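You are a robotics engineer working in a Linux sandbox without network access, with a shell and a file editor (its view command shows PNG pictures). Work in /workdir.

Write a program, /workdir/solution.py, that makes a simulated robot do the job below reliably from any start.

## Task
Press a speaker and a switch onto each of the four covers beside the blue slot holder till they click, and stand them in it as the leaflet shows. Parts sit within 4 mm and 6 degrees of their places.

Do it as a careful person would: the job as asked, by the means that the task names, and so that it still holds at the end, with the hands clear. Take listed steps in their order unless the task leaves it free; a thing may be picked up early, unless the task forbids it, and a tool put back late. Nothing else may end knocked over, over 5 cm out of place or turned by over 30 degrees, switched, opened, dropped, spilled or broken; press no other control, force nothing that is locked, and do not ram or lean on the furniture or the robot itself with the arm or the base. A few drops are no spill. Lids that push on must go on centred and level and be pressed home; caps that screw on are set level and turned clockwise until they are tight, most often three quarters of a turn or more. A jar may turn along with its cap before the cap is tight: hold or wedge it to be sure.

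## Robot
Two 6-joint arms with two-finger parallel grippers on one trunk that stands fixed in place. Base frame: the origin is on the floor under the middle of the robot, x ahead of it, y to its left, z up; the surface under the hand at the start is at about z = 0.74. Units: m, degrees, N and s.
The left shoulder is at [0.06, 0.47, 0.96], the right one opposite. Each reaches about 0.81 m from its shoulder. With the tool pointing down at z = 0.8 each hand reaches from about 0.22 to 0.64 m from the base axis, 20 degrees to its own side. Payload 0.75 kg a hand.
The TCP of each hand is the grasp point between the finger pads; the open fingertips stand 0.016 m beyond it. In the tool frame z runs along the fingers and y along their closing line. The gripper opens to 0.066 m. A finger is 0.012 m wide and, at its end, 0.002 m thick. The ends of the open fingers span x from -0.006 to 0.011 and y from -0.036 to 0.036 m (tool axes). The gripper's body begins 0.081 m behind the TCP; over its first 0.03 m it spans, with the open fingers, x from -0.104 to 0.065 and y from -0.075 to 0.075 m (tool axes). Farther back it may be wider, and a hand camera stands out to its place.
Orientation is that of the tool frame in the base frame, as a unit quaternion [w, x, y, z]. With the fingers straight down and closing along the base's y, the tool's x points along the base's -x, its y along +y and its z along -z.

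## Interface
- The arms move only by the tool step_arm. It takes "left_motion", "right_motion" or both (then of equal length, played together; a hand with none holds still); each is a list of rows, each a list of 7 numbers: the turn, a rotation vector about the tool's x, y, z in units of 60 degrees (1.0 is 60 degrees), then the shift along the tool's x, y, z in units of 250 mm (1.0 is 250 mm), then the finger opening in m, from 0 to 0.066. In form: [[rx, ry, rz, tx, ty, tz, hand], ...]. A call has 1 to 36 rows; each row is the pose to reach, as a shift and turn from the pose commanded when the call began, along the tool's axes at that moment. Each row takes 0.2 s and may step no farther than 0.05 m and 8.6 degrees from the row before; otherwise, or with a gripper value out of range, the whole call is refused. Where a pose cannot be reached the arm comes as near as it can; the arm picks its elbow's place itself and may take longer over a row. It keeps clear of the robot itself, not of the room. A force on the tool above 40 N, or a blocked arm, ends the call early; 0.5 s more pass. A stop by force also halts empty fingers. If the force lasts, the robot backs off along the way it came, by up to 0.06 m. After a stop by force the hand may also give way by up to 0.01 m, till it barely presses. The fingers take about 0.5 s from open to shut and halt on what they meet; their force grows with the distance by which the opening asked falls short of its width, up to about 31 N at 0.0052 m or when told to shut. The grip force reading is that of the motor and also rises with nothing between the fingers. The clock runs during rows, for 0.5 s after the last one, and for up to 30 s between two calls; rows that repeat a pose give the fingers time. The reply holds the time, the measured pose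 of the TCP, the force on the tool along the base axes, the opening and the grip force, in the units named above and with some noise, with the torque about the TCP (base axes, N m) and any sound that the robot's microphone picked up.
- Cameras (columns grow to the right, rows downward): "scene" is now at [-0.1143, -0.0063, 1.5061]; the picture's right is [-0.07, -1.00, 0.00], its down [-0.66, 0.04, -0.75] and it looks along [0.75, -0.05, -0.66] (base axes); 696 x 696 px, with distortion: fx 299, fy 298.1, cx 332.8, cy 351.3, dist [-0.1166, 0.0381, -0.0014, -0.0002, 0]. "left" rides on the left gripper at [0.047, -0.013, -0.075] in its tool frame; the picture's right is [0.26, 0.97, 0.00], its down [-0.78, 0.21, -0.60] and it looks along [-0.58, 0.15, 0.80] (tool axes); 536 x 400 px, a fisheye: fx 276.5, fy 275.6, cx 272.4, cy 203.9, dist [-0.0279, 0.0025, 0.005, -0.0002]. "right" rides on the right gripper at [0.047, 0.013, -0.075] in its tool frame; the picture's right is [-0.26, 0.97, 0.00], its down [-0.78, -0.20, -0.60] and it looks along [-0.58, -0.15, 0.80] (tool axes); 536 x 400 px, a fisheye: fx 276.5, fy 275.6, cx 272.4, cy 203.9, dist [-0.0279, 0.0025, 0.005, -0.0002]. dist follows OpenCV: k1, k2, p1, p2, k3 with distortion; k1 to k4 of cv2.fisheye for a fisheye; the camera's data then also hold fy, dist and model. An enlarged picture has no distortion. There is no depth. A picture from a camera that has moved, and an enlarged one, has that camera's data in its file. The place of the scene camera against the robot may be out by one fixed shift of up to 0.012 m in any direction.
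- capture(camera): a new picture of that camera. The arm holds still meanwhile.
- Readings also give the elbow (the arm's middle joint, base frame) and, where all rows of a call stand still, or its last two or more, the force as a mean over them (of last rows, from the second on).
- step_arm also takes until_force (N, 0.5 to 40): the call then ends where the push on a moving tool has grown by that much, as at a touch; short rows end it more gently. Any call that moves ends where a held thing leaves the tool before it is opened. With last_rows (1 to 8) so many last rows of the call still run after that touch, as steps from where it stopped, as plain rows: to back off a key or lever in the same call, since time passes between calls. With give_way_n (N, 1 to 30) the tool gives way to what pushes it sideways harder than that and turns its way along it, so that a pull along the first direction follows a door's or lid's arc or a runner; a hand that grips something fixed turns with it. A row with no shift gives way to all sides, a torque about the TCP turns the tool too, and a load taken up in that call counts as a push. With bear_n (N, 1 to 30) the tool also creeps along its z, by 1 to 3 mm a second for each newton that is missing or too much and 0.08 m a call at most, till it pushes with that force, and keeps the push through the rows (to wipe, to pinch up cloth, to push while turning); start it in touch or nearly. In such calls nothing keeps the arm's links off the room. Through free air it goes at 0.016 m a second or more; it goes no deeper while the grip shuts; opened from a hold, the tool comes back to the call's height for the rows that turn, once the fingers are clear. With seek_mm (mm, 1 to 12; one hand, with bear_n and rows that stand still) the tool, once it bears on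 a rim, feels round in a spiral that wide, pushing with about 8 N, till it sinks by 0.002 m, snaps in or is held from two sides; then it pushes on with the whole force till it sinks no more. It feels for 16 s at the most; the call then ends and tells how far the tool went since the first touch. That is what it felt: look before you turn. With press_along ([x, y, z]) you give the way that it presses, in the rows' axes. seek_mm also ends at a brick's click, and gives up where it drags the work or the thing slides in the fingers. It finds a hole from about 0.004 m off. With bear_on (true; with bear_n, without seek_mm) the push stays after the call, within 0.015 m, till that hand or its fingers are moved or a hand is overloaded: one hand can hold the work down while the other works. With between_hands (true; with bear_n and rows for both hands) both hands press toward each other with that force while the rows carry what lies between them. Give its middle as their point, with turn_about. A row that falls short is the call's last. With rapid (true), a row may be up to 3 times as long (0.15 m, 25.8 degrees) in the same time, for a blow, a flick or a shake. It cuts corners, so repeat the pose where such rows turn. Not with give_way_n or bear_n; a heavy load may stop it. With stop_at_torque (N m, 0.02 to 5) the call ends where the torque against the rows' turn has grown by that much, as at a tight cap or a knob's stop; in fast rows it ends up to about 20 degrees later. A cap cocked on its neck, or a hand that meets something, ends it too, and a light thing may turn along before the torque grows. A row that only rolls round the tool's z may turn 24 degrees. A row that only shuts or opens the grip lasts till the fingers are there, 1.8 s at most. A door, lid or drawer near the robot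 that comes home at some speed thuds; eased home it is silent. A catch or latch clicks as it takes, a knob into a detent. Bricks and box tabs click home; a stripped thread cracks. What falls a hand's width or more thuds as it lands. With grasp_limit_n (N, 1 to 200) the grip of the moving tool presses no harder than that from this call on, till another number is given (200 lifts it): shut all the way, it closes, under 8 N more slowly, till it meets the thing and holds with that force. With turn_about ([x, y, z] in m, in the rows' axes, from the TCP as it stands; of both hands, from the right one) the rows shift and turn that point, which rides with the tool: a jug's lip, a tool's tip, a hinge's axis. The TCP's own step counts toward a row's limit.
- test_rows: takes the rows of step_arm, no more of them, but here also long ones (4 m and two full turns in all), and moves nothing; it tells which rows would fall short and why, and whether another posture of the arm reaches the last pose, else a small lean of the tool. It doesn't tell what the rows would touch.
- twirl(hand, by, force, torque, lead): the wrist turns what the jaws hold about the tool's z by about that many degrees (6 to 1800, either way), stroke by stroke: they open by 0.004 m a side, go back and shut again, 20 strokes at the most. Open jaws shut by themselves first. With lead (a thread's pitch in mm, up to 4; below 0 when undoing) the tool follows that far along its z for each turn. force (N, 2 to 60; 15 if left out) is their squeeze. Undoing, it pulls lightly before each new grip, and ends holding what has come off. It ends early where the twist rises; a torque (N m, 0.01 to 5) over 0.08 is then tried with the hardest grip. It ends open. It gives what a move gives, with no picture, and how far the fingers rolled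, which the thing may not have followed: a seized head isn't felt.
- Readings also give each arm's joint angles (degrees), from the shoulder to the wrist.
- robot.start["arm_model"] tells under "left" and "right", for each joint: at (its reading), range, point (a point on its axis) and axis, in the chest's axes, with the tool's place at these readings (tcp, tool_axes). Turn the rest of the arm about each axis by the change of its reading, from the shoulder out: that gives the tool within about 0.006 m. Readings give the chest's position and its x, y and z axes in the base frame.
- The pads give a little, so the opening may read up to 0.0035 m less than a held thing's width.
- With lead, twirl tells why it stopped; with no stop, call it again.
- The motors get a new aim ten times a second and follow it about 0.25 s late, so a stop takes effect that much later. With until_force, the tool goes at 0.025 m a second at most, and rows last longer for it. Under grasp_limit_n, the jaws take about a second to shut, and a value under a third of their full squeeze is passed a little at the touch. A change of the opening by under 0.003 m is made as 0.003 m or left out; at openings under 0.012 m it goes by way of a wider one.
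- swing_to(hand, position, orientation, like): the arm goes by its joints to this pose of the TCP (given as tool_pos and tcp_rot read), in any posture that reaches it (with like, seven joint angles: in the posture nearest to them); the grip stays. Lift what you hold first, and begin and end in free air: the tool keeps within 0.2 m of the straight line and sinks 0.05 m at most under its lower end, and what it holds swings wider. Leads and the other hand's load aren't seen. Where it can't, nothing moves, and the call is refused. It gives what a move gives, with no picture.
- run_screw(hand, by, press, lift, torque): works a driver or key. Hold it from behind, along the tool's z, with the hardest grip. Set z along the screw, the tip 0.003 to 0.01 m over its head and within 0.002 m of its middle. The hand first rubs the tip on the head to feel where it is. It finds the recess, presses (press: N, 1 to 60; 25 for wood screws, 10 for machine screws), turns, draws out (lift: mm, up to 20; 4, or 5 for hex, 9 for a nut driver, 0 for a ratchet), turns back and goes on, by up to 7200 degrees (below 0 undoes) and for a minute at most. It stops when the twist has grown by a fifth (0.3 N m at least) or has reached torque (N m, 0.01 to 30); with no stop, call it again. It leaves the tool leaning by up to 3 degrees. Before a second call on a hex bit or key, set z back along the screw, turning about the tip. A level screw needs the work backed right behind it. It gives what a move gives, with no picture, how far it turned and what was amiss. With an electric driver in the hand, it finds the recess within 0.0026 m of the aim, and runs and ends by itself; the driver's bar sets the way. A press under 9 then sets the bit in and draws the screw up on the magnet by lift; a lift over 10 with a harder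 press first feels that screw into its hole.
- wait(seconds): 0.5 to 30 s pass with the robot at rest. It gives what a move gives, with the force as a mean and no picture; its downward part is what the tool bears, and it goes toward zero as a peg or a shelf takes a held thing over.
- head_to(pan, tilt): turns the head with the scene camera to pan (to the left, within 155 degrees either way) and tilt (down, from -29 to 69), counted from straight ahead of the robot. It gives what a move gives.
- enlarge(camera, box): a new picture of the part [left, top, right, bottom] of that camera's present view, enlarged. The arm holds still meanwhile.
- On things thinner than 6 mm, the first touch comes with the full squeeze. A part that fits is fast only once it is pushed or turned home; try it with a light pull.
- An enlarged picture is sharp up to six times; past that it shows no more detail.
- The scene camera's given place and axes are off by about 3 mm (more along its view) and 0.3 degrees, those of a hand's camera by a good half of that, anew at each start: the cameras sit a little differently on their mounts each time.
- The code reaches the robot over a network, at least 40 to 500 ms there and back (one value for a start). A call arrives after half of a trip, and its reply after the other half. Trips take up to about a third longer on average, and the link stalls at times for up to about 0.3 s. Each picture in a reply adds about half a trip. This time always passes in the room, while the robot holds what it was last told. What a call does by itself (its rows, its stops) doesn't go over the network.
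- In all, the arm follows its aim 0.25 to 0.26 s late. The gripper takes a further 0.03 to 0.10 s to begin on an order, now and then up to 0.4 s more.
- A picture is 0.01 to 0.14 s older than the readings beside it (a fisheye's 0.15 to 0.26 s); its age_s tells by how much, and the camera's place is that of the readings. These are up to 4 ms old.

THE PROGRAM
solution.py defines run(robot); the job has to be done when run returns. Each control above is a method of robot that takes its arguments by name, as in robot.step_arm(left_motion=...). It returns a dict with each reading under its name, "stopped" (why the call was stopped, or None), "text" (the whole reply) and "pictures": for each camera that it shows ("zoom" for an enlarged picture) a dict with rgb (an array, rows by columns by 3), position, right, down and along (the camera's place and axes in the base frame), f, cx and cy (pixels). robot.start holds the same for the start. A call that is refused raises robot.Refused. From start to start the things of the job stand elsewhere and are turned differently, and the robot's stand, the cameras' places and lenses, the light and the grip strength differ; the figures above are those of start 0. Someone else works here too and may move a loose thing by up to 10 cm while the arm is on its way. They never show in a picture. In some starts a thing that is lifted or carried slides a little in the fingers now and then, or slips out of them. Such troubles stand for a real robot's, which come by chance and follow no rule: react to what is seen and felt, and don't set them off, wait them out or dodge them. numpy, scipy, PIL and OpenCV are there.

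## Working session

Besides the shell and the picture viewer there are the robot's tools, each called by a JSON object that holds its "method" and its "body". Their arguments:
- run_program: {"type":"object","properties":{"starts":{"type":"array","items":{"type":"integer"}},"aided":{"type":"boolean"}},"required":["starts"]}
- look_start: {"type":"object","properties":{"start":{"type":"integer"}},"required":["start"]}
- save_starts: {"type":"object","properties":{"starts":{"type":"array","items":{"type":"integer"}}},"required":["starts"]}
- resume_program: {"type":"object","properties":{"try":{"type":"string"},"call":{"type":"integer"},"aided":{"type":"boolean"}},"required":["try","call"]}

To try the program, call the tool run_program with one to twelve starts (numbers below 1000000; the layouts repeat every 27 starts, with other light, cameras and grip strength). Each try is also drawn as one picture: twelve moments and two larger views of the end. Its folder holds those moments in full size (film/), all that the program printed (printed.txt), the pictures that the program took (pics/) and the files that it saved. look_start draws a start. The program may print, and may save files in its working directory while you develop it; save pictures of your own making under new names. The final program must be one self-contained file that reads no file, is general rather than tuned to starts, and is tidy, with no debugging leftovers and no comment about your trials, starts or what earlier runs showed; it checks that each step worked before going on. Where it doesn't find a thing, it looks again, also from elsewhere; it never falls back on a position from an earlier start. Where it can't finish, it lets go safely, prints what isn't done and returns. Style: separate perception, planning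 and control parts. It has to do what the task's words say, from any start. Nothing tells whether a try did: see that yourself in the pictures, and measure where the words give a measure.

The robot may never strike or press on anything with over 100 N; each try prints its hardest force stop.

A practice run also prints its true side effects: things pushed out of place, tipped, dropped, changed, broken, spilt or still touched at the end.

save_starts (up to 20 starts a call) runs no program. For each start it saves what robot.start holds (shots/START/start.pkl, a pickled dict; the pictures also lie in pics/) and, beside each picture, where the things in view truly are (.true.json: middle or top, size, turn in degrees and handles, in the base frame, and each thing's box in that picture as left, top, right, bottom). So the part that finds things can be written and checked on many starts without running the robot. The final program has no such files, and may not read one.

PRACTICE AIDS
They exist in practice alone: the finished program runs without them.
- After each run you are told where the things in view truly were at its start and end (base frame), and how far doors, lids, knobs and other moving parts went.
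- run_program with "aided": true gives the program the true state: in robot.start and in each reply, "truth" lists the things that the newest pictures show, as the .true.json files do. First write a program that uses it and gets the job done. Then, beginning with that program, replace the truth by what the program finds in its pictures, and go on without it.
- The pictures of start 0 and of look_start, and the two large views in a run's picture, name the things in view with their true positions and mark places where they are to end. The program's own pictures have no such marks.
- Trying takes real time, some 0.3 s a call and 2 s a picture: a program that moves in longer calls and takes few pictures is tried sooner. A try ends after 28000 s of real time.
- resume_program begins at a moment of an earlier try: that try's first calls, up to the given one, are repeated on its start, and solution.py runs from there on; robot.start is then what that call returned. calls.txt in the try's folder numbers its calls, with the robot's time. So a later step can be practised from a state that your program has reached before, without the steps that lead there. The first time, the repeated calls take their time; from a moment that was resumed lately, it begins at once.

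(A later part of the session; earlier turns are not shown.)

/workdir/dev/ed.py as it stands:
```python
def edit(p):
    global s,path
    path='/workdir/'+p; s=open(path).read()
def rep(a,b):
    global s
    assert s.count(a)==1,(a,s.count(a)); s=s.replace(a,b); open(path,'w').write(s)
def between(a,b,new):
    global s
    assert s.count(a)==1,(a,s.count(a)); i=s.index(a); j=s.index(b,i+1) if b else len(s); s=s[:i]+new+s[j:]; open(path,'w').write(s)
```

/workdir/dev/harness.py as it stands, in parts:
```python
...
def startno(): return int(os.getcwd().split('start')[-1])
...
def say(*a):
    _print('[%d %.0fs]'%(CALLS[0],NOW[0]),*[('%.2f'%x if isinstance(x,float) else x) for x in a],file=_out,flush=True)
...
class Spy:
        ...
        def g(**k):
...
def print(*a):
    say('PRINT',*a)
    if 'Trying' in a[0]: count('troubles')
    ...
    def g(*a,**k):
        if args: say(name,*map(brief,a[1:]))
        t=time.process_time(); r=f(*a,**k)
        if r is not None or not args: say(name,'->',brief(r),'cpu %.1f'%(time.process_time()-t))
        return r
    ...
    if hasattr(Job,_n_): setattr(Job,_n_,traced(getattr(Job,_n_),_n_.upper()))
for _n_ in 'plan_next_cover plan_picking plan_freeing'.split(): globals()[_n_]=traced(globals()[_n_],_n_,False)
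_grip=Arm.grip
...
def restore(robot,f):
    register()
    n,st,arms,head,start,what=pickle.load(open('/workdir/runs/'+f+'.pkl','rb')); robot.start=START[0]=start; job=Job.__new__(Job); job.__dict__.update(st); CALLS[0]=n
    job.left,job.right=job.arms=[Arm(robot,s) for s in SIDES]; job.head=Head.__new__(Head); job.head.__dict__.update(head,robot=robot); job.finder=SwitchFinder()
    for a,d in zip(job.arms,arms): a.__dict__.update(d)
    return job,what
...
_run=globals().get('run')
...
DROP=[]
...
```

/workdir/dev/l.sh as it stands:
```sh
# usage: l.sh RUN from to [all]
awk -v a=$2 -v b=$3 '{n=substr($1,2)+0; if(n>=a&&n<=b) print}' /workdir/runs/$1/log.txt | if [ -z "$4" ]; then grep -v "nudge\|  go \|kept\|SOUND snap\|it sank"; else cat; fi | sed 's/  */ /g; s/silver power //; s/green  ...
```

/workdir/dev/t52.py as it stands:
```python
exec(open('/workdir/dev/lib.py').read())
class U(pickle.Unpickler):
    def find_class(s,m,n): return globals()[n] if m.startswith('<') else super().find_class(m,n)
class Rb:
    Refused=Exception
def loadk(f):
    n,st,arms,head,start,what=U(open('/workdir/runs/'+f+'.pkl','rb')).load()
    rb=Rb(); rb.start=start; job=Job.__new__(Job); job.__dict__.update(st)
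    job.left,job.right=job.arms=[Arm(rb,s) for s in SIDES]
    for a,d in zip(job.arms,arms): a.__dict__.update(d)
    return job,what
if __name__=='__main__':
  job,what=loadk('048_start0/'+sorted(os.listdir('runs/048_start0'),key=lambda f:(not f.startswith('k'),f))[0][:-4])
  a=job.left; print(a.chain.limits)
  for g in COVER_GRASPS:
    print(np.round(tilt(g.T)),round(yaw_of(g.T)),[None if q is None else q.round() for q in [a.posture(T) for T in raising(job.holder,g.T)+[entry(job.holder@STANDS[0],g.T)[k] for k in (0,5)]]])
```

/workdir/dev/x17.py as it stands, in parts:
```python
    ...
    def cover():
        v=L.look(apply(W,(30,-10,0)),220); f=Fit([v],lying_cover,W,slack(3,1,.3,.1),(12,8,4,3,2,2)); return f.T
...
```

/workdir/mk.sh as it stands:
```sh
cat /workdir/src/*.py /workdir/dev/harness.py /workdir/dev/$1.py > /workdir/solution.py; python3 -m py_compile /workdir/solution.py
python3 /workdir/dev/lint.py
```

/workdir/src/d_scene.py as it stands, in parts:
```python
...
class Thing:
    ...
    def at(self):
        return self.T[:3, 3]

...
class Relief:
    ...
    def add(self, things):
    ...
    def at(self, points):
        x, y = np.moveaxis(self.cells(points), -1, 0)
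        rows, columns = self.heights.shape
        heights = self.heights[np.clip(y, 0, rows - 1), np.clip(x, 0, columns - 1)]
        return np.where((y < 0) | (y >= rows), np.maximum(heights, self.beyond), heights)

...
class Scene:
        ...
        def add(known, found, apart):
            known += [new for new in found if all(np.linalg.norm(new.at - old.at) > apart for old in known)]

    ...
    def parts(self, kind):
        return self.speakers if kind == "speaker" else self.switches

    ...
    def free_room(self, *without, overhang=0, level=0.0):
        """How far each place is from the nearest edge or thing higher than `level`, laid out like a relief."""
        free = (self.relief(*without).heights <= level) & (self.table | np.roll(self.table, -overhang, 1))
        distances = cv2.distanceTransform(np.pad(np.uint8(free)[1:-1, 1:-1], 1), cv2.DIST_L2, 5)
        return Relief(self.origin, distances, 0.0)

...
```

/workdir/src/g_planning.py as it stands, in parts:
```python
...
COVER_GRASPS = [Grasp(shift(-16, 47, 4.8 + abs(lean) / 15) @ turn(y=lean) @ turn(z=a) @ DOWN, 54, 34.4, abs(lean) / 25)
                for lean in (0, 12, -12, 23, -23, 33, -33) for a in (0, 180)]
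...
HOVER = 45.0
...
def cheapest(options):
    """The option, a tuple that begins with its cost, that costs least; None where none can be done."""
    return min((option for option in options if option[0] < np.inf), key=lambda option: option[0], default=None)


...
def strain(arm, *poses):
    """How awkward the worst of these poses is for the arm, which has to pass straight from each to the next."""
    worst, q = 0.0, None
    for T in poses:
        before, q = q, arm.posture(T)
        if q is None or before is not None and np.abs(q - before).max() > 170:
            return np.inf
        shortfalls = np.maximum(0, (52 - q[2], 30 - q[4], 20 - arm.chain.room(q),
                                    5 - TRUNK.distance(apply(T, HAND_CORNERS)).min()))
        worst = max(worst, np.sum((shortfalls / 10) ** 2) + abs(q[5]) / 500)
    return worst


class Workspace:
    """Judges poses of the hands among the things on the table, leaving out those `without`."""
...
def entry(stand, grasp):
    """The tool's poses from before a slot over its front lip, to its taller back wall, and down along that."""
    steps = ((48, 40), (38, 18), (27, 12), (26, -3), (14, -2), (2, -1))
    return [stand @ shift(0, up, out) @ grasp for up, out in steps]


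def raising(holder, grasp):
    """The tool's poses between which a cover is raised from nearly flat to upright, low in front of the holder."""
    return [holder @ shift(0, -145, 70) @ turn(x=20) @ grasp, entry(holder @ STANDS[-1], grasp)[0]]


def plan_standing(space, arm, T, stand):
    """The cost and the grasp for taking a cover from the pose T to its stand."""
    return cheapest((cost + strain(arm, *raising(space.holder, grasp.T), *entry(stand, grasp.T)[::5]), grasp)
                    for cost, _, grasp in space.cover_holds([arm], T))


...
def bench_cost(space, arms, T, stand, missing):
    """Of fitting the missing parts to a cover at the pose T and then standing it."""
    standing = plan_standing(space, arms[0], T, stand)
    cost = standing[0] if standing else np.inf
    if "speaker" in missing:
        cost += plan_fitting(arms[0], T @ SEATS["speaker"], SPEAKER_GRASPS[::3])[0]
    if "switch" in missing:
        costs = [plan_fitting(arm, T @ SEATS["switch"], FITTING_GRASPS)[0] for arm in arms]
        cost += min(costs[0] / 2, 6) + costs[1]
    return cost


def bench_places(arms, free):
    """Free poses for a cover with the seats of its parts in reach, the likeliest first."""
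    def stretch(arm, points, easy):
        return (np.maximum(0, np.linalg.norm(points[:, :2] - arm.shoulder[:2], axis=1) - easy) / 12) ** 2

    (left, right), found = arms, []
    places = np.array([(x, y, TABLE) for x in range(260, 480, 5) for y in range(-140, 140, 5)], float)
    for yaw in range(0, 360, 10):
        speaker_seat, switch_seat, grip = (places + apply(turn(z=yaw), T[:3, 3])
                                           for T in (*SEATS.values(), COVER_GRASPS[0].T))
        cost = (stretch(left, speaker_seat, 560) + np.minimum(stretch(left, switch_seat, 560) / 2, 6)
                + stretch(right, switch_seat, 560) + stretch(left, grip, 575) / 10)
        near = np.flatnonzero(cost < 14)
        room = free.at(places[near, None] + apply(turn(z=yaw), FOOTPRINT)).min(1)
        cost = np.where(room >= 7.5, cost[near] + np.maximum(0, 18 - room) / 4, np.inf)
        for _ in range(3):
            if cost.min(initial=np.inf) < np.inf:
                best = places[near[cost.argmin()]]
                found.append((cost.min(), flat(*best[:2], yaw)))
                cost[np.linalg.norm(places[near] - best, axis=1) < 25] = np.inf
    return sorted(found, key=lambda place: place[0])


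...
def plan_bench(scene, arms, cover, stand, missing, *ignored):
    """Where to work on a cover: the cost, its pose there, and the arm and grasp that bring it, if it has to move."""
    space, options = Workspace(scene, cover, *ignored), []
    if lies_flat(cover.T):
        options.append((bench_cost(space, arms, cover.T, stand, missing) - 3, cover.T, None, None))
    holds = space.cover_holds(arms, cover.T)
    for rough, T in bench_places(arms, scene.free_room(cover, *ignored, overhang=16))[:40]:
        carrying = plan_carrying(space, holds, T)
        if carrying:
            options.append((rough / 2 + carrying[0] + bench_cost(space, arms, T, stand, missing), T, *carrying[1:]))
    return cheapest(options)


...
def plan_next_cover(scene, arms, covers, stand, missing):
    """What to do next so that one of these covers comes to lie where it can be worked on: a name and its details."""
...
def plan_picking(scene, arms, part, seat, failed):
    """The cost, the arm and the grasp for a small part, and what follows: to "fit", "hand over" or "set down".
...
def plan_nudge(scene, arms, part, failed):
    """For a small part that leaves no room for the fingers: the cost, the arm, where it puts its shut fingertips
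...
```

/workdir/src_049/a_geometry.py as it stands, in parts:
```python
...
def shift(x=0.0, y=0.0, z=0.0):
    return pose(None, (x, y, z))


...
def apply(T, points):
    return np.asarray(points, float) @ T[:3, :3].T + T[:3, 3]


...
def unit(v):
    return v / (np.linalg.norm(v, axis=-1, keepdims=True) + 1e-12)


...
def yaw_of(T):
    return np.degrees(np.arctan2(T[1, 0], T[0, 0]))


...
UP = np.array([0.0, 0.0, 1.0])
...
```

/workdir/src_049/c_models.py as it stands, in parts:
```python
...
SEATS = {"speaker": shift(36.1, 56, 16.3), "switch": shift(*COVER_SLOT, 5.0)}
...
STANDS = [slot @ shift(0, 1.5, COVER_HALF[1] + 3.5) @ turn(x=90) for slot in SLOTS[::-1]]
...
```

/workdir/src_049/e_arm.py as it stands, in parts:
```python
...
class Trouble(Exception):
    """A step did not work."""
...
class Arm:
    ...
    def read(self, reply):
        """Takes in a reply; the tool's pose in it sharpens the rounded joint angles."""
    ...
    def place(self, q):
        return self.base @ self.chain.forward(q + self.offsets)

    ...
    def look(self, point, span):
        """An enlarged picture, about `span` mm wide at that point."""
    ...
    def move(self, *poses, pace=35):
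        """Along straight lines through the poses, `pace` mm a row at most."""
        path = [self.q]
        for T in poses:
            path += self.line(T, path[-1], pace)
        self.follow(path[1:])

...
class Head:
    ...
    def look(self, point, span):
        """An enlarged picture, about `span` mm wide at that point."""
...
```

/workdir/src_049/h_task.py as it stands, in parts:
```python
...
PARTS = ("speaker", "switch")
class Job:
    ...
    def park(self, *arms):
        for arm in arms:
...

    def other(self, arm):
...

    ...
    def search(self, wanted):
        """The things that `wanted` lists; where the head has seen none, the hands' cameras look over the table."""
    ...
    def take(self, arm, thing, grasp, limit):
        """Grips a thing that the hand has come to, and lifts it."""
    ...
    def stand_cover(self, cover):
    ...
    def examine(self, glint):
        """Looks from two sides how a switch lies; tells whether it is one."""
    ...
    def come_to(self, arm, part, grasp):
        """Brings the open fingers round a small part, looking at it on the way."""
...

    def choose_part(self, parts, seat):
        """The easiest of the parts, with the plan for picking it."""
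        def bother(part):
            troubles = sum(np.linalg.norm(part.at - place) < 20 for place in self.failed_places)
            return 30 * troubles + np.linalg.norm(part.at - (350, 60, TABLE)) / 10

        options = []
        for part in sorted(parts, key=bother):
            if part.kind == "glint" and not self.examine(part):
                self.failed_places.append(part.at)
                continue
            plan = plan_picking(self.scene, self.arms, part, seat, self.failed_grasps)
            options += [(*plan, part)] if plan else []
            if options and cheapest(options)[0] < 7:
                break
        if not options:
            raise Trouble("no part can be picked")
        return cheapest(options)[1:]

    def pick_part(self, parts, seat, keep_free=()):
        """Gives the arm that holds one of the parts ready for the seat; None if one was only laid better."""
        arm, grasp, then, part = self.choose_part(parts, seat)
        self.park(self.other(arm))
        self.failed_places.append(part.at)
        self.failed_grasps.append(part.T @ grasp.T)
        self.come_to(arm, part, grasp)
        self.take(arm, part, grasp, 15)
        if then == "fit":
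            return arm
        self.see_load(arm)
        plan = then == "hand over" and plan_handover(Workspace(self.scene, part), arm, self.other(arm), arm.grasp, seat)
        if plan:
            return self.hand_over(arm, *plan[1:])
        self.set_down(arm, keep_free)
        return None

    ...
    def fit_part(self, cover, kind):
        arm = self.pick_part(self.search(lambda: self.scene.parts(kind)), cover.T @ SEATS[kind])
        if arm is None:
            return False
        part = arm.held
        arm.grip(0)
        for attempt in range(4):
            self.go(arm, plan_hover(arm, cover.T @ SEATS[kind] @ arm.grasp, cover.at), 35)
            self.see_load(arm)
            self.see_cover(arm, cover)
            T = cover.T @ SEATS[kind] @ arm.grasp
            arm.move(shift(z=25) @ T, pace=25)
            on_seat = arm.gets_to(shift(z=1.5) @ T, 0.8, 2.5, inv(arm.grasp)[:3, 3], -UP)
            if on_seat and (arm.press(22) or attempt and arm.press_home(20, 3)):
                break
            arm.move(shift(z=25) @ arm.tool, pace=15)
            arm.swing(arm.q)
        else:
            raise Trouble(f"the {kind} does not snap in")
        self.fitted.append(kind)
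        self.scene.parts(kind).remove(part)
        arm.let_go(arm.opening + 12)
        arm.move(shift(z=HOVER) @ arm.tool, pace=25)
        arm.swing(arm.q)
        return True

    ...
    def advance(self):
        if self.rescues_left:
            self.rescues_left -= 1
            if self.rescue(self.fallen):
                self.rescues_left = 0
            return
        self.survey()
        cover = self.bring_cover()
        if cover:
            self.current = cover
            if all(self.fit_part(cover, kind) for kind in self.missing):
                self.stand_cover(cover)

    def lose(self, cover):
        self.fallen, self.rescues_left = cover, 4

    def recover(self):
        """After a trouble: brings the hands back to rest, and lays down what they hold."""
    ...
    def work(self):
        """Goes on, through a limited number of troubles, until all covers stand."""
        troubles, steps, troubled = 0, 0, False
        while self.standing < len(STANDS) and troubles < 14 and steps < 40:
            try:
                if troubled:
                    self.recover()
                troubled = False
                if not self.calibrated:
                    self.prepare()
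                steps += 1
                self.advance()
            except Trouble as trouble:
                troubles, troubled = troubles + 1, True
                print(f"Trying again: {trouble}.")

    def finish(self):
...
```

View /tmp/m.png

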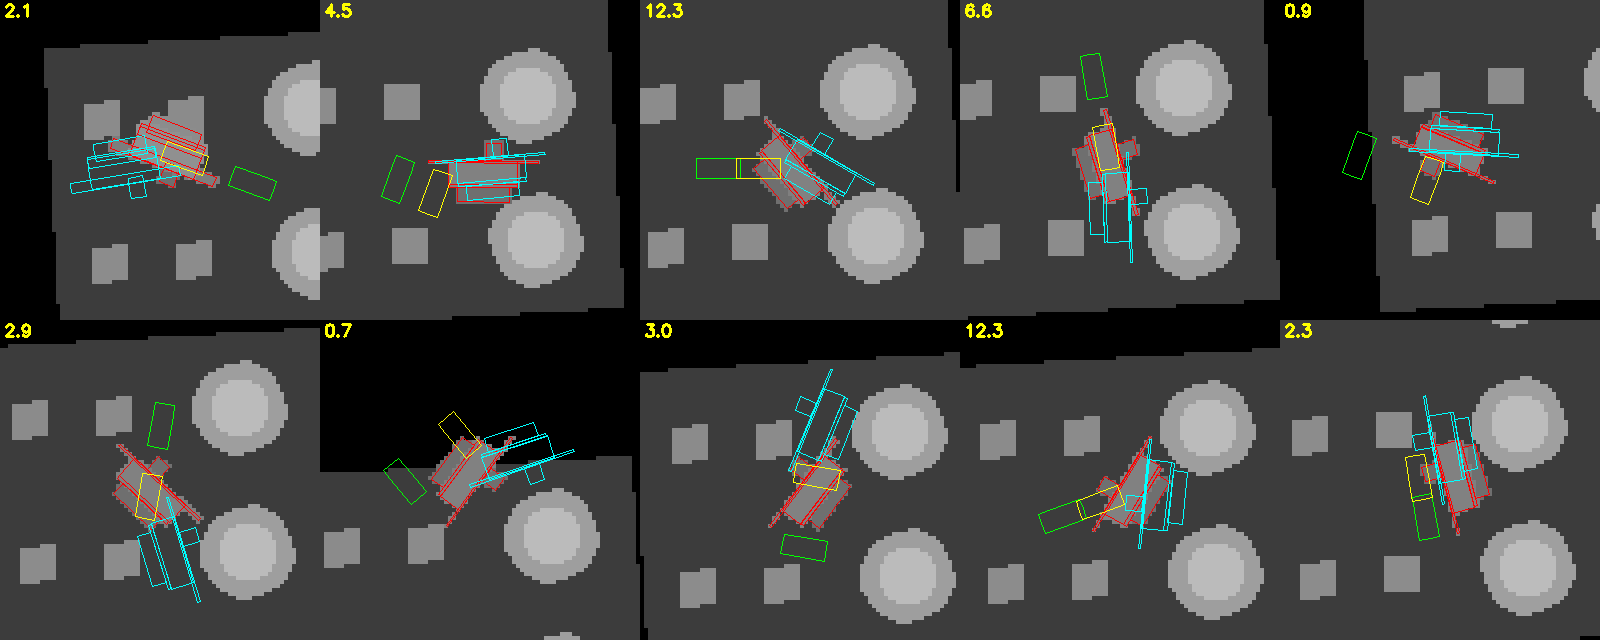

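```bash
cd /workdir && python3 - <<'EOF'
exec(open('/workdir/dev/ed.py').read())
edit('src/g_planning.py')
rep('''    """Of fitting the missing parts to a cover at the pose T and then standing it."""
    standing = plan_standing(space, arms[0], T, stand)
    cost = standing[0] if standing else np.inf
''','''    """Of fitting the missing parts to a cover at the pose T and then standing it, if need be from another place."""
    standing = plan_standing(space, arms[0], T, stand)
    cost = min(standing[0] if standing else np.inf, 9 if missing else np.inf)
''')
rep('''def bench_places(arms, free):
    """Free poses for a cover with the seats of its parts in reach, the likeliest first."""''','''def bench_places(arms, free, missing):
    """Free poses for a cover with its grip and the seats of missing parts in reach, the likeliest first."""''')
rep('''        cost = (stretch(left, speaker_seat, 560) + np.minimum(stretch(left, switch_seat, 560) / 2, 6)
                + stretch(right, switch_seat, 560) + stretch(left, grip, 575) / 10)
''','''        cost = stretch(left, grip, 560) / 10
        if missing:
            cost += (stretch(left, speaker_seat, 560) + np.minimum(stretch(left, switch_seat, 560) / 2, 6)
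                     + stretch(right, switch_seat, 560) - cost / 2)
''')
rep("scene.free_room(cover, *ignored, overhang=16))[:40]","scene.free_room(cover, *ignored, overhang=16), missing)[:40]")
rep('''        shortfalls = np.maximum(0, (52 - q[2], 30 - q[4],''','''        shortfalls = np.maximum(0, (52 - q[2], 2.5 * (44 - q[2]), 30 - q[4],''')
edit('src/h_task.py')
between('''    def choose_part(self''','''        self.take(arm, part, grasp, 15)''','''    def failures(self, part):
        return sum(np.linalg.norm(part.at - place) < 20 for place in self.failed_places)

    def choose_part(self, parts, seat):
        """The plan for picking the easiest of the parts, and that part; None where the fingers have room at none."""
        options = []
        for part in sorted(parts, key=lambda part: 300 * self.failures(part) + np.linalg.norm(part.at[:2] - (350, 60))):
            if part.kind == "glint" and not self.examine(part):
                self.failed_places.append(part.at)
                continue
            plan = plan_picking(self.scene, self.arms, part, seat, self.failed_grasps)
            options += [(*plan, part)] if plan else []
            if options and cheapest(options)[0] < 7:
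                break
        return cheapest(options)

    def attempt(self, arm, part, grasp):
        """Brings the hand to a part, and notes the attempt so that another would be made differently."""
        self.park(self.other(arm))
        self.failed_places.append(part.at)
        self.failed_grasps.append(part.T @ grasp.T)
        self.come_to(arm, part, grasp)

    def nudge(self, parts):
        """Pushes one of the parts with shut fingers to where they have room to take it."""
        plans = [(plan_nudge(self.scene, self.arms, part, self.failed_grasps), part)
                 for part in parts if part.kind != "glint"]
        plan = cheapest((*plan, part) for plan, part in plans if plan)
        if plan is None:
            raise Trouble("no part can be picked")
        _, arm, grasp, by, part = plan
        self.attempt(arm, part, grasp)
        arm.move(shift(*by) @ part.T @ grasp.T, pace=5)
        arm.move(shift(*HOVER * UP - 3 * unit(by)) @ arm.tool, pace=20)

    def pick_part(self, parts, seat, keep_free=()):
        """Gives the arm that holds one of the parts ready for the seat; None if one was only laid better."""
        plan = self.choose_part(parts, seat)
        if plan is None:
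            self.nudge(parts)
            return None
        _, arm, grasp, then, part = plan
        self.attempt(arm, part, grasp)
''')
rep('''        arm = self.pick_part(self.search(lambda: self.scene.parts(kind)), cover.T @ SEATS[kind])
''','''        self.search(lambda: [part for part in self.scene.parts(kind) if self.failures(part) < 2])
        arm = self.pick_part(self.scene.parts(kind), cover.T @ SEATS[kind])
''')
rep('''        if cover:
            self.current = cover
            if all(self.fit_part(cover, kind) for kind in self.missing):
                self.stand_cover(cover)
''','''        if cover:
            self.current = cover
            if not self.missing:
                self.stand_cover(cover)
                return
            for kind in self.missing:
                if not self.fit_part(cover, kind):
                    break
''')
rep("steps < 40","steps < 60")
edit('dev/harness.py')
rep("plan_picking plan_freeing","plan_picking plan_freeing plan_nudge")
EOF
cat > dev/t54.py <<'EOF'
_s=open('/workdir/dev/t52.py').read().split("if __name__")[0]; exec(_s)
job,what=loadk('049_start9/k47'); sc=job.scene; arms=job.arms
for st in range(4):
  stand=job.holder@STANDS[st]
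  p=plan_next_cover(sc,arms,sc.covers,stand,list(PARTS)); print(p[0],p[1].at,p[2][:2,3],yaw_of(p[2]),p[3] and p[3].side)
  c=p[1]; old=c.T; c.T=p[2]
  t=time.time();p=plan_next_cover(sc,arms,[c],stand,[]); print('   ',p[0],p[2][:2,3],yaw_of(p[2]),p[3] and p[3].side,plan_standing(Workspace(sc,c),arms[0],p[2],stand)[0],time.time()-t)
  c.T=old
  print([round(strain(arms[0], *raising(job.holder, g.T), *entry(stand, g.T)[::5]),1) for g in COVER_GRASPS[::2]])
EOF
python3 dev/t54.py
```

```text
bring [ 412.88 -111.36  740.  ] [360. -90.] 80.0 right
    bring [ 355. -105.] -10.000000000000002 right 1.9668038353554682 1.0620791912078857
[np.float64(0.7), inf, np.float64(0.2), inf, inf, inf, inf]
bring [ 412.88 -111.36  740.  ] [360. -90.] 80.0 right
    bring [360. -90.] 80.0 None 3.778237115195131 0.9904792308807373
[np.float64(0.1), np.float64(1.0), np.float64(0.1), inf, inf, inf, inf]
bring [ 412.88 -111.36  740.  ] [360. -90.] 80.0 right
    bring [360. -90.] 80.0 None 3.065179258240128 0.9935915470123291
[np.float64(0.1), np.float64(0.3), np.float64(0.1), np.float64(1.8), np.float64(0.2), inf, inf]
bring [ 412.88 -111.36  740.  ] [360. -90.] 80.0 right
    bring [360. -90.] 80.0 None 2.8612338244721083 0.9746956825256348
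[np.float64(0.1), np.float64(0.1), np.float64(0.1), np.float64(1.1), np.float64(0.2), inf, inf]
```

```bash
cd /workdir && cat dev/x37.py; cat > dev/x40.py <<'EOF'
LIMIT.update(troubles=5,time=600,set_downs=5)
K={8:'049_start8/k483',15:'049_start15/k422'}
def experiment(robot):
    job,what=restore(robot,K[startno()]); job.work(); job.finish()
EOF
sh mk.sh x40 | grep -v "no attribute"
```

```text
def experiment(robot):
    job,what=restore(robot,'044_start7/k61'); arm=job.left; CALLS[0]=67
    arm.pause(); arm.look(apply(arm.tool,TIP),150); say(arm.q,arm.force)
```

{"method": "resume_program", "body": {"try": "runs/049_start8", "call": 483, "aided": true}}

```text
start 8: the program ran to its end; ended at 1287 s after 97 calls; force stops 0; side effects: none; picture: runs/050_start8/film.png
truly, at the start (base frame, m): bare safe cover middle [0.343, -0.014, 0.749], turned -95.0 degrees; bare safe cover middle [0.355, -0.165, 0.749], turned -90.0 degrees; bare safe cover middle [0.543, -0.031, 0.749], turned -99.0 degrees; bare safe cover middle [0.533, -0.248, 0.749], turned -73.0 degrees; green safe speaker middle [0.357, 0.206, 0.756], turned -93.0 degrees; silver power switch middle [0.317, 0.232, 0.748], turned 87.0 degrees; green safe speaker middle [0.355, 0.17, 0.756], turned -93.0 degrees; silver power switch middle [0.287, 0.185, 0.747], turned 177.0 degrees; green safe speaker middle [0.353, 0.134, 0.756], turned -93.0 degrees; silver power switch middle [0.314, 0.112, 0.75], turned 111.0 degrees; green safe speaker middle [0.351, 0.099, 0.756], turned -93.0 degrees; silver power switch middle [0.253, 0.087, 0.743], turned 131.0 degrees; white parts board middle [0.332, 0.154, 0.747], turned -93.0 degrees; grey tray middle [0.365, 0.355, 0.751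], turned -90.0 degrees; green test cell middle [0.61, 0.39, 0.765], turned -90.0 degrees; green test cell middle [0.565, 0.48, 0.765], turned -90.0 degrees
truly, at the end (base frame, m): bare safe cover middle [0.576, 0.16, 0.821], turned -90.0 degrees; bare safe cover middle [0.531, 0.161, 0.821], turned -90.0 degrees; bare safe cover middle [0.441, 0.161, 0.821], turned -90.0 degrees; bare safe cover middle [0.486, 0.161, 0.821], turned -90.0 degrees; green safe speaker middle [0.492, 0.125, 0.878], turned -90.0 degrees; silver power switch middle [0.486, 0.116, 0.813], turned -90.0 degrees; green safe speaker middle [0.447, 0.125, 0.878], turned -90.0 degrees; silver power switch middle [0.531, 0.116, 0.813], turned -90.0 degrees; green safe speaker middle [0.537, 0.125, 0.878], turned -90.0 degrees; silver power switch middle [0.441, 0.116, 0.813], turned -90.0 degrees; green safe speaker middle [0.582, 0.124, 0.878], turned -91.0 degrees; silver power switch middle [0.576, 0.115, 0.813], turned -90.0 degrees; yellow cloth middle [0.402, 0.587, 0.756], its own corners [[0.371, 0.669, 0.741], [0.322, 0.581, 0.76], [0.366, 0.483, 0.741], [0.487, 0.593, 0.741]], 30% lying open; grey tray middle [0.365, 0.355, 0.751], turned -90.0 degrees; green circuit board middle [0.485, -0.417, 0.752], turned -90.0 degrees; red door shell middle [0.485, -0.584, 0.748], turned -90.0 degrees
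```

```bash
cd /workdir && W=170 sh dev/l.sh 050_start8 487 530; echo ......; W=250 sh dev/l.sh 049_start8 185 215 | grep -v settle; echo .....;  W=250 sh dev/l.sh 049_start17 335 352 | grep -v settle;
```

```text
[487 1068s] SURVEY 3 ['speaker'] (cover<[315.2 -51.7 740. ] 89>) (board<[337.6 156.6 740. ] -93>) speakers [258. -16. 762.] switches [319. 114. 751.]
[487 1068s] plan_next_cover -> (bring cover<[315.2 -51.7 740. ] 89> <[315.2 -51.7 740. ] 89> None None) cpu 0.8
[487 1068s] FIT_PART cover<[315.2 -51.7 740. ] 89> switch
[487 1068s] EXAMINE glint<[319.3 113.6 751. ] 0>
[489 1075s] TRUE switch [314. 112. 750.] 111.00 72 [0.745, 0.756]
[491 1078s] TRUE switch [314. 112. 750.] 111.00 72 [0.745, 0.756]
[491 1078s] find 489 491 0.63 270 [ 1.15 -1.09 -2.6 ] z [ 0.33 -0.89 0.31] y [-0.94 -0.35 0.01] knob 1.48
[491 1078s] settle 1.8 [ 1.7 1.4 -0. 0. -0. 0. ]
[491 1078s] FIND_KNOB switch<[319.5 115.2 749.3] 109> 1.48
[491 1078s] EXAMINE -> True cpu 5.4
[491 1078s] plan_picking -> None cpu 0.3
[491 1078s] COME_TO left switch<[319.5 115.2 749.3] 109> G(w0 o0 t71 c0.0)
[493 1092s] TRUE switch [314. 112. 750.] 111.00 72 [0.745, 0.756]
[493 1092s] fit 493 switch 0.64 189 off [-2.1 0.2 -1. 0.2 0. -0.4] tilt 72
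[495 1097s] TRUE switch [314. 112. 750.] 111.00 72 [0.745, 0.756]
[495 1097s] fit 495 switch 0.62 168 off [ 0.3 0.2 0.5 -0.1 0. 0.2] tilt 72
[496 1102s] settle left [ 0.1 -0.9 1. ] F [-0.5 -0.3 -1.3]
[498 1106s] settle left [ 1.5 -0.8 1.2] F [ 0.1 1. -1.7]
[500 1111s] settle left [ 0.9 -0.4 0.2] F [ 0.5 0.2 -2. ]
[500 1111s] approach left 1.20 0.90 calls 5 err [ 0.1 0.2 -0.7] own 
[502 1115s] FIT_PART -> False cpu 14.2
[506 1121s] SURVEY 3 ['speaker'] (cover<[315.2 -51.7 740. ] 89>) (board<[337.7 156.5 740. ] -93>) speakers [258. -16. 762.] switches [323. 114. 751.]
[506 1121s] plan_next_cover -> (bring cover<[315.2 -51.7 740. ] 89> <[315.2 -51.7 740. ] 89> None None) cpu 0.9
[506 1121s] FIT_PART cover<[315.2 -51.7 740. ] 89> switch
[506 1121s] EXAMINE glint<[323.4 113.7 751. ] 0>
[508 1129s] TRUE switch [319. 112. 749.] -87.00 90 [0.746, 0.753]
[510 1132s] TRUE switch [319. 112. 749.] -87.00 90 [0.746, 0.753]
[510 1132s] find 508 510 0.58 359 [ 2.15 -0.68 -3.16] z [-0. -1. 0.01] y [-1. 0. 0.01] knob 1.83
[510 1132s] settle 1.7 [ 1.7 1.6 -0. 0. -0. -0. ]
[510 1132s] FIND_KNOB switch<[325.6 116. 749.5] 62> 1.83
[510 1132s] EXAMINE -> True cpu 6.7
[510 1132s] plan_picking -> (3.38 left G(w26.5 o35 t109 c0.6) hand over) cpu 0.7
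[510 1132s] COME_TO left switch<[325.6 116. 749.5] 62> G(w26.5 o35 t109 c0.6)
[512 1142s] TRUE switch [319. 112. 749.] -87.00 90 [0.746, 0.753]
[512 1142s] fit 512 switch 0.70 215 off [-1.8 0.6 0.7 0.3 -0.2 0.7] tilt 89
[514 1147s] TRUE switch [319. 112. 749.] -87.00 90 [0.746, 0.753]
[514 1147s] fit 514 switch 0.69 206 off [ 0.2 0.1 0.2 0.1 -0.3 0. ] tilt 90
[515 1152s] settle left [ 0.2 -1.1 1.2] F [ 0.5 -0.2 -0.9]
[517 1156s] settle left [0.5 0.2 0.6] F [ 0.6 -0.5 -1. ]
[517 1156s] approach left 1.20 0.90 calls 3 err [ 0.4 0.7 -0. ] own 
[517 1156s] TAKE left switch<[324.9 115.1 747.8] 152> G(w26.5 o35 t109 c0.6) 15
[518 1158s] grip left (0, 15) -> 26.90 sag [-0.3 -0.4 0.2]
[520 1160s] TRUE switch [320. 110. 796.] 29.00 89 [0.792, 0.8]
[520 1160s] fit 520 switch 0.67 186 off [ 1.1 -0. 1.5 0.5 0.3 -1.6] tilt 89
[520 1160s] HAND_OVER left <[370. -25. 795.7] 87> G(w6 o20 t0 c0.0)
[523 1168s] TRUE switch [364. -28. 798.] 87.00 56 [0.791, 0.805]
[523 1168s] fit 523 switch 0.68 186 off [ 0. -0. 0. -0.3 0.2 -0.4] tilt 55
[523 1168s] COME_TO right switch<[370.7 -25.4 796.6] 87> G(w6 o20 t0 c0.0)
[525 1175s] TRUE switch [364. -27. 798.] 88.00 56 [0.791, 0.806]
[525 1175s] fit 525 switch 0.70 142 off [ 1.5 1.8 -1.3 1.5 -1.2 -0.1] tilt 56
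[527 1179s] TRUE switch [364. -27. 799.] 88.00 56 [0.791, 0.806]
[527 1179s] fit 527 switch 0.55 108 off [-0. -0.7 -0.4 -0.5 -0.8 0. ] tilt 57
[528 1183s] settle right [-1. -0.1 -1.8] F [-2.1 -1.2 -1.5]
[530 1188s] settle right [-0.3 0.1 -1.6] F [ 1.5 1.3 -2.4]
[530 1188s] approach right 1.20 0.90 calls 3 err [ 0.2 0.2 -0.8] own 
......
[185 386s] grip left (24.8,) -> 25.00 sag [-0. -0.1 0.1]
[187 390s] FIT_PART -> True cpu 0.7
[187 390s] FIT_PART cover<[316.3 -27.5 739.4] 89> switch
[187 390s] EXAMINE glint<[319.2 113.6 751. ] 0>
[189 393s] TRUE switch [314. 112. 750.] 111.00 72 [0.745, 0.756]
[191 397s] TRUE switch [314. 112. 750.] 111.00 72 [0.745, 0.756]
[191 397s] find 189 191 0.68 318 [ 1.44 -1.36 -3.36] z [ 0.33 -0.89 0.32] y [-0.94 -0.34 0.02] knob 1.44
[191 397s] FIND_KNOB switch<[319.6 114.9 749.4] 105> 1.44
[191 397s] EXAMINE -> True cpu 7.7
[191 397s] plan_picking -> None cpu 0.4
[191 397s] EXAMINE glint<[292.5 189.1 745. ] 0>
[193 408s] TRUE switch [287. 185. 747.] 177.00 127 [0.737, 0.757]
[195 412s] TRUE switch [287. 185. 747.] 177.00 127 [0.737, 0.757]
[195 412s] find 193 195 0.59 426 [ 1.06 -3.84 -0.42] z [-0.68 0.41 -0.61] y [0.33 0.91 0.24] knob 2.51
[195 412s] FIND_KNOB switch<[295.6 184. 749.1] 176> 2.51
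[195 412s] EXAMINE -> True cpu 6.2
[195 412s] plan_picking -> (6.69 left G(w26.5 o35 t128 c3.0) hand over) cpu 1.2
[195 412s] COME_TO left switch<[295.6 184. 749.1] 176> G(w26.5 o35 t128 c3.0)
[197 422s] TRUE switch [287. 185. 747.] 177.00 127 [0.737, 0.757]
[197 422s] fit 197 switch 0.47 137 off [-0.6 0.1 0.4 -1.1 0.6 -0.5] tilt 126
[199 427s] TRUE switch [287. 185. 747.] 177.00 127 [0.737, 0.757]
[199 427s] fit 199 switch 0.51 150 off [-0.4 -0.3 0.8 1.3 0.1 0.8] tilt 127
[202 436s] approach left 1.20 0.90 calls 3 err [ 0.4 -0.3 0.9] own 
[202 436s] TAKE left switch<[295.4 184.4 747.6] 176> G(w26.5 o35 t128 c3.0) 15
[203 438s] grip left (0, 15) -> 17.90 sag [0.2 0. 0.4]
[204 440s] grip left (35,) -> 34.90 sag [0.3 0. 0.1]
[205 442s] PRINT Trying again: the left hand missed a switch.
[205 442s] RECOVER
[207 445s] grip left (40,) -> 39.70 sag [-0.5 0.1 0.4]
[214 455s] SURVEY 1 ['speaker'] (cover<[548.6 -28.7 740. ] -98> cover<[ 537.6 -246.1 740. ] -73> cover<[314.7 -25.4 740. ] 89>) (board<[337.6 156.6 740. ] -93>) speakers [258. 11. 762.] [361. 174. 753.] [363. 210. 753.] switches [319. 114. 751.] [292
[214 455s] plan_next_cover -> (bring cover<[314.7 -25.4 740. ] 89> <[314.7 -25.4 740. ] 89> None None) cpu 0.3
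[214 455s] FIT_PART cover<[314.7 -25.4 740. ] 89> switch
[214 455s] EXAMINE glint<[319.1 113.5 751. ] 0>
.....
[335 613s] grip left (24.4,) -> 24.80 sag [ 0.2 -0.7 0.7]
[337 615s] FIT_PART -> True cpu 0.7
[337 615s] FIT_PART cover<[361. -60.1 739.8] 89> switch
[337 615s] EXAMINE glint<[374. 86.9 751. ] 0>
[339 619s] TRUE switch [372. 90. 751.] 41.00 124 [0.744, 0.758]
[341 621s] TRUE switch [372. 90. 751.] 41.00 124 [0.744, 0.758]
[341 621s] find 339 341 0.63 413 [-1.37 -0.08 -1.21] z [ 0.63 0.53 -0.56] y [ 0.65 -0.76 0.01] knob 1.16
[341 621s] FIND_KNOB switch<[370.7 85.2 753.2] 40> 1.16
[341 621s] EXAMINE -> True cpu 6.2
[341 621s] plan_picking -> (6.15 left G(w26.5 o35 t119 c3.0) hand over) cpu 1.3
[341 621s] COME_TO left switch<[370.7 85.2 753.2] 40> G(w26.5 o35 t119 c3.0)
[343 632s] TRUE switch [372. 90. 751.] 41.00 124 [0.744, 0.758]
[343 632s] fit 343 switch 0.67 197 off [-1.2 -0.5 1.5 -0.1 0.1 -0.1] tilt 124
[345 636s] TRUE switch [372. 90. 751.] 41.00 124 [0.744, 0.758]
[345 636s] fit 345 switch 0.54 152 off [ 0.3 -0.1 -0.4 0. 0.4 0.1] tilt 123
[346 639s] approach left 1.20 0.90 calls 1 err [-0.5 0.9 -0.5] own 
[346 639s] TAKE left switch<[370.6 85.9 751.8] 40> G(w26.5 o35 t119 c3.0) 15
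[347 645s] grip left (0, 15) -> 16.80 sag [ 0.9 -0.2 2.3]
[348 647s] grip left (35,) -> 35.60 sag [0.1 0.2 0.1]
[349 649s] PRINT Trying again: the left hand missed a switch.
[349 649s] RECOVER
[351 651s] grip left (40,) -> 40.40 sag [0.4 0.2 0.1]
```

```bash
cd /workdir && for f in runs/0[2-5]*/log.txt; do awk -v f=$f '/\] TAKE (left|right)/{t=$3" "$4" "substr($5,1,7); ts=$2} /STOP.*left the tool/{print f, $1,$2, "after", t, ts}' $f; done; echo; grep -ah "fit [0-9]* raised [0-9]" runs/049_*/log.txt | awk '{print}' | sed 's/.*off \[//; s/\]//' | python3 -c "
import sys,numpy as np
A=np.array([[float(x) for x in l.split()] for l in sys.stdin]); print(len(A)); print(A[(np.abs(A[:,:3]).max(1)>4)|(np.abs(A[:,3:]).max(1)>4)])"; python3 - <<'EOF'
import glob,re
tot={}
for f in glob.glob('/workdir/runs/049_*/log.txt'):
    held=None
    for l in open(f,errors='ignore'):
        m=re.match(r'\[\d+ (\d+)s\] (.*)',l)
        if not m: continue
        t=int(m[1]); s=m[2]
        k=re.match(r'TAKE \w+ (\w+)',s)
        if k: held=(k[1],t)
        if held and (re.match(r'\s+grip \w+ \((5\d|2\d\.|1\d\.|3\d\.)',s) or 'left the tool' in s):
            a=tot.setdefault(held[0],[0,0]); a[0]+=1; a[1]+=t-held[1]; held=None
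print(tot)
EOF
```

```text
runs/036_start3/log.txt [263 440s] after TAKE left cover<[ 434s]
runs/036_start6/log.txt [467 858s] after TAKE left switch< 849s]
runs/036_start7/log.txt [49 77s] after TAKE left cover<[ 68s]
runs/044_start7/log.txt [54 92s] after TAKE left cover<[ 65s]
runs/048_start5/log.txt [154 263s] after TAKE left cover<[ 253s]
runs/048_start5/log.txt [320 531s] after TAKE left cover<[ 522s]
runs/049_start17/log.txt [254 474s] after TAKE left cover<[ 470s]
runs/049_start8/log.txt [324 716s] after TAKE left speaker 712s]

170
[[ 0.4 -0.1 -4.8 -2.8 -0.7 -0.3]
 [-0.8 -1.3 -2.5 -4.1  0.1 -0. ]
 [ 0.7 -1.1 -2.3 -4.2 -0.1  0. ]
 [-0.2 -4.5  0.2 -4.9 -0.1 -0.3]
 [ 1.  -3.9 -0.4 -4.4  0.  -0.4]
 [ 1.3 -3.7 -0.1 -5.2  0.1 -0.3]
 [-0.1 -1.3 -1.5 -4.9 -0.2  0.6]
 [-0.2 -0.7 -2.3 -4.4 -0.2  0.5]
 [-1.2 -0.7 -2.  -4.3 -0.3  0.5]
 [ 0.2 -2.4 -2.4 -4.7  0.1  0.1]
 [ 0.7 -1.4 -3.  -4.1  0.1  0. ]
 [ 0.3 -1.6 -4.4 -3.  -0.5 -0.3]
 [ 0.5 -0.4 -4.1 -2.9  0.1  0.3]]
{'cover': [87, 1721], 'speaker': [45, 1003], 'switch': [48, 2313]}
```

```bash
cd /workdir && W=200 sh dev/l.sh 049_start8 320 345 all | grep -v settle | head -40; grep -a "fit [0-9]* speaker" runs/049_*/log.txt | awk '{print}' | python3 -c "
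import sys,re,numpy as np
for l in sys.stdin:
    m=re.search(r'speaker ([\d.]+) (\d+) off \[(.*)\]',l); o=np.array(m[3].split(),float)
    if abs(o[3:5]).max()>3.5 or float(m[1])<.36: print(l.strip()[5:])
"
```

```text
[321 710s] go left [364. 172. 783.] err [ 0.5 -0. -0. ] [0.1 0.4 0. ] q [ 46. 30. 104. -3. 46. 45.]
[322 712s] approach left 1.20 0.90 calls 3 err [ 0.1 -0.9 -0. ] own 
[322 712s] TAKE left speaker<[361.8 171.8 752.3] -93> G(w13.1 o19 t0 c0.0) 15
[323 714s] grip left (0, 15) -> 13.10 sag [-0.4 -0. 0.2]
[324 716s] STOP stopped in row 3 (left hand): the held thing left the tool; the commanded pose is now the measured one
[324 716s] PRINT Trying again: left arm: stopped in row 3 (left hand): the held thing left the tool; the commanded pose is now the measured one.
[324 716s] RECOVER
[327 720s] grip left (12.0,) -> 12.20 sag [-0. -0.1 -0.3]
[328 723s] go left [366. 171. 823.] err [ 3.6 -3.2 8.6] [-1. -1. 0.] q [ 45. 25. 100. 1. 55. 41.]
[330 727s] go left [334. 473. 960.] err [0.5 0.5 0.7] [ 0.1 -0.2 -0. ] q [ -0. -14. 124. -0. 70. -0.]
[331 728s] kept k331 advance
[333 728s] SURVEY 2 [] (cover<[548.6 -28.7 740. ] -98> cover<[314.8 -24.7 740. ] 89>) (board<[337.6 156.6 740. ] -93>) speakers [361. 169. 753.] [363. 210. 753.] switches [319. 114. 751.] [327. 235. 7
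[333 728s] plan_next_cover -> (bring cover<[314.8 -24.7 740. ] 89> <[314.8 -24.7 740. ] 89> None None) cpu 0.2
[333 728s] kept k333 fit_part
[333 728s] FIT_PART cover<[314.8 -24.7 740. ] 89> speaker
[333 728s] plan_picking -> (0.32 left G(w13.1 o19 t0 c0.0) fit) cpu 0.0
[333 728s] COME_TO left speaker<[363.3 209.8 752.7] -84> G(w13.1 o19 t0 c0.0)
[334 734s] go left [367. 210. 807.] err [-0.1 0.3 0.6] [-0.1 0.1 -0. ] q [ 40. 24. 107. 1. 50. 46.]
[335 734s] TRUE speaker [357. 206. 756.] -93.00 0 [0.753, 0.759]
[335 734s] fit 335 speaker 0.49 89 off [ 1.9 -0. -1.3 -0. 0.3 -6. ]
[336 737s] go left [366. 207. 783.] err [0.8 0.3 0.9] [ 0. -0. 0.3] q [ 43. 27. 110. -5. 43. 44.]
[337 737s] TRUE speaker [357. 206. 756.] -93.00 0 [0.753, 0.759]
[337 737s] fit 337 speaker 0.45 80 off [ 0.4 0.1 0.3 -0. -0. 0.4]
[339 742s] go left [366. 207. 782.] err [0.4 0.2 1.6] [-0.2 0.1 -0.2] q [ 42. 26. 110. -4. 43. 43.]
[340 744s] approach left 1.20 0.90 calls 3 err [ 0.2 -0.8 0.4] own 
[340 744s] TAKE left speaker<[363.7 207.5 751.5] -92> G(w13.1 o19 t0 c0.0) 15
[341 746s] grip left (0, 15) -> 13.10 sag [-0.1 -0.2 0.1]
[342 748s] go left [367. 206. 816.] err [ 0.4 -0.2 1.1] [-0.3 -0.3 0. ] q [ 41. 23. 106. -0. 52. 39.]
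[343 750s] grip left (0,) -> 12.80 sag [ 1.9 -1.2 2.4]
[344 755s] go left [320. 11. 821.] err [ 0.2 0.5 -0.7] [0.1 0. 0.5] q [ 61. 44. 68. 0. 70. -119.]
[345 755s] TRUE speaker [316. 10. 805.] 75.00 0 [0.802, 0.807]
[345 755s] fit 345 speaker 0.39 53 off [ 0.1 -0.1 0.5 -2.7 -1.5 -1.7]
049_start8/log.txt:[67 127s]    fit 67 speaker 0.43 55 off [ 0.1  1.2 -0.  -3.7 -0.7 -1. ]
049_start8/log.txt:[472 1040s]    fit 472 speaker 0.40 53 off [-0.1 -0.  -0.3 -4.   1.8  9.9]
```

```bash
cd /workdir && cat > dev/x41.py <<'EOF'
# every small part is dropped once somewhere on its way
LIMIT.update(troubles=13,time=2000,set_downs=9)
rng=np.random.default_rng(startno()+200)
_tk=Job.take; DONE=set()
def tk(self,arm,thing,grasp,limit):
    key=(self.standing,thing.kind)
    if thing.kind!='cover' and key not in DONE:
        DONE.add(key); skip=[rng.choice(3,p=(.25,.55,.2))]; fr=rng.uniform(.35,1)
        def when(s,path):
            if s.held.kind=='cover': return None
            if skip[0]<=0: return fr
            skip[0]-=1
        DROP[:]=[when]
    return _tk(self,arm,thing,grasp,limit)
Job.take=tk
_rec=Job.recover
def rec(self):
    _rec(self); self.head.look(apply(self.holder,(60,-170,0)),450)
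    for x in self.left.robot.last['truth']:
        if 'centre' in x and ('speaker' in x['name'] or 'switch' in x['name']) and x['centre'][2]<.8: say('  LIES',x['name'],np.array(x['centre'])*1000,x.get('yaw'),x.get('tilt'))
Job.recover=rec
_work=Job.work
def experiment(robot): _run(robot)
EOF
grep -n "truth" dev/harness.py | head -3; sed -i "s/for x in self.left.robot.last\['truth'\]:/t=self.left.robot.last['truth']\n    for x in (t['things'] if isinstance(t,dict) else t):/" dev/x41.py; sh mk.sh x41 | grep -v "no attribute"
```

```text
36:    t=robot.last.get('truth')
159:def truth(name): return [t for t in json.load(open('/workdir/shots/%d/pics/000_scene.true.json'%(startno()%27)))['things'] if name in t['name']]
```

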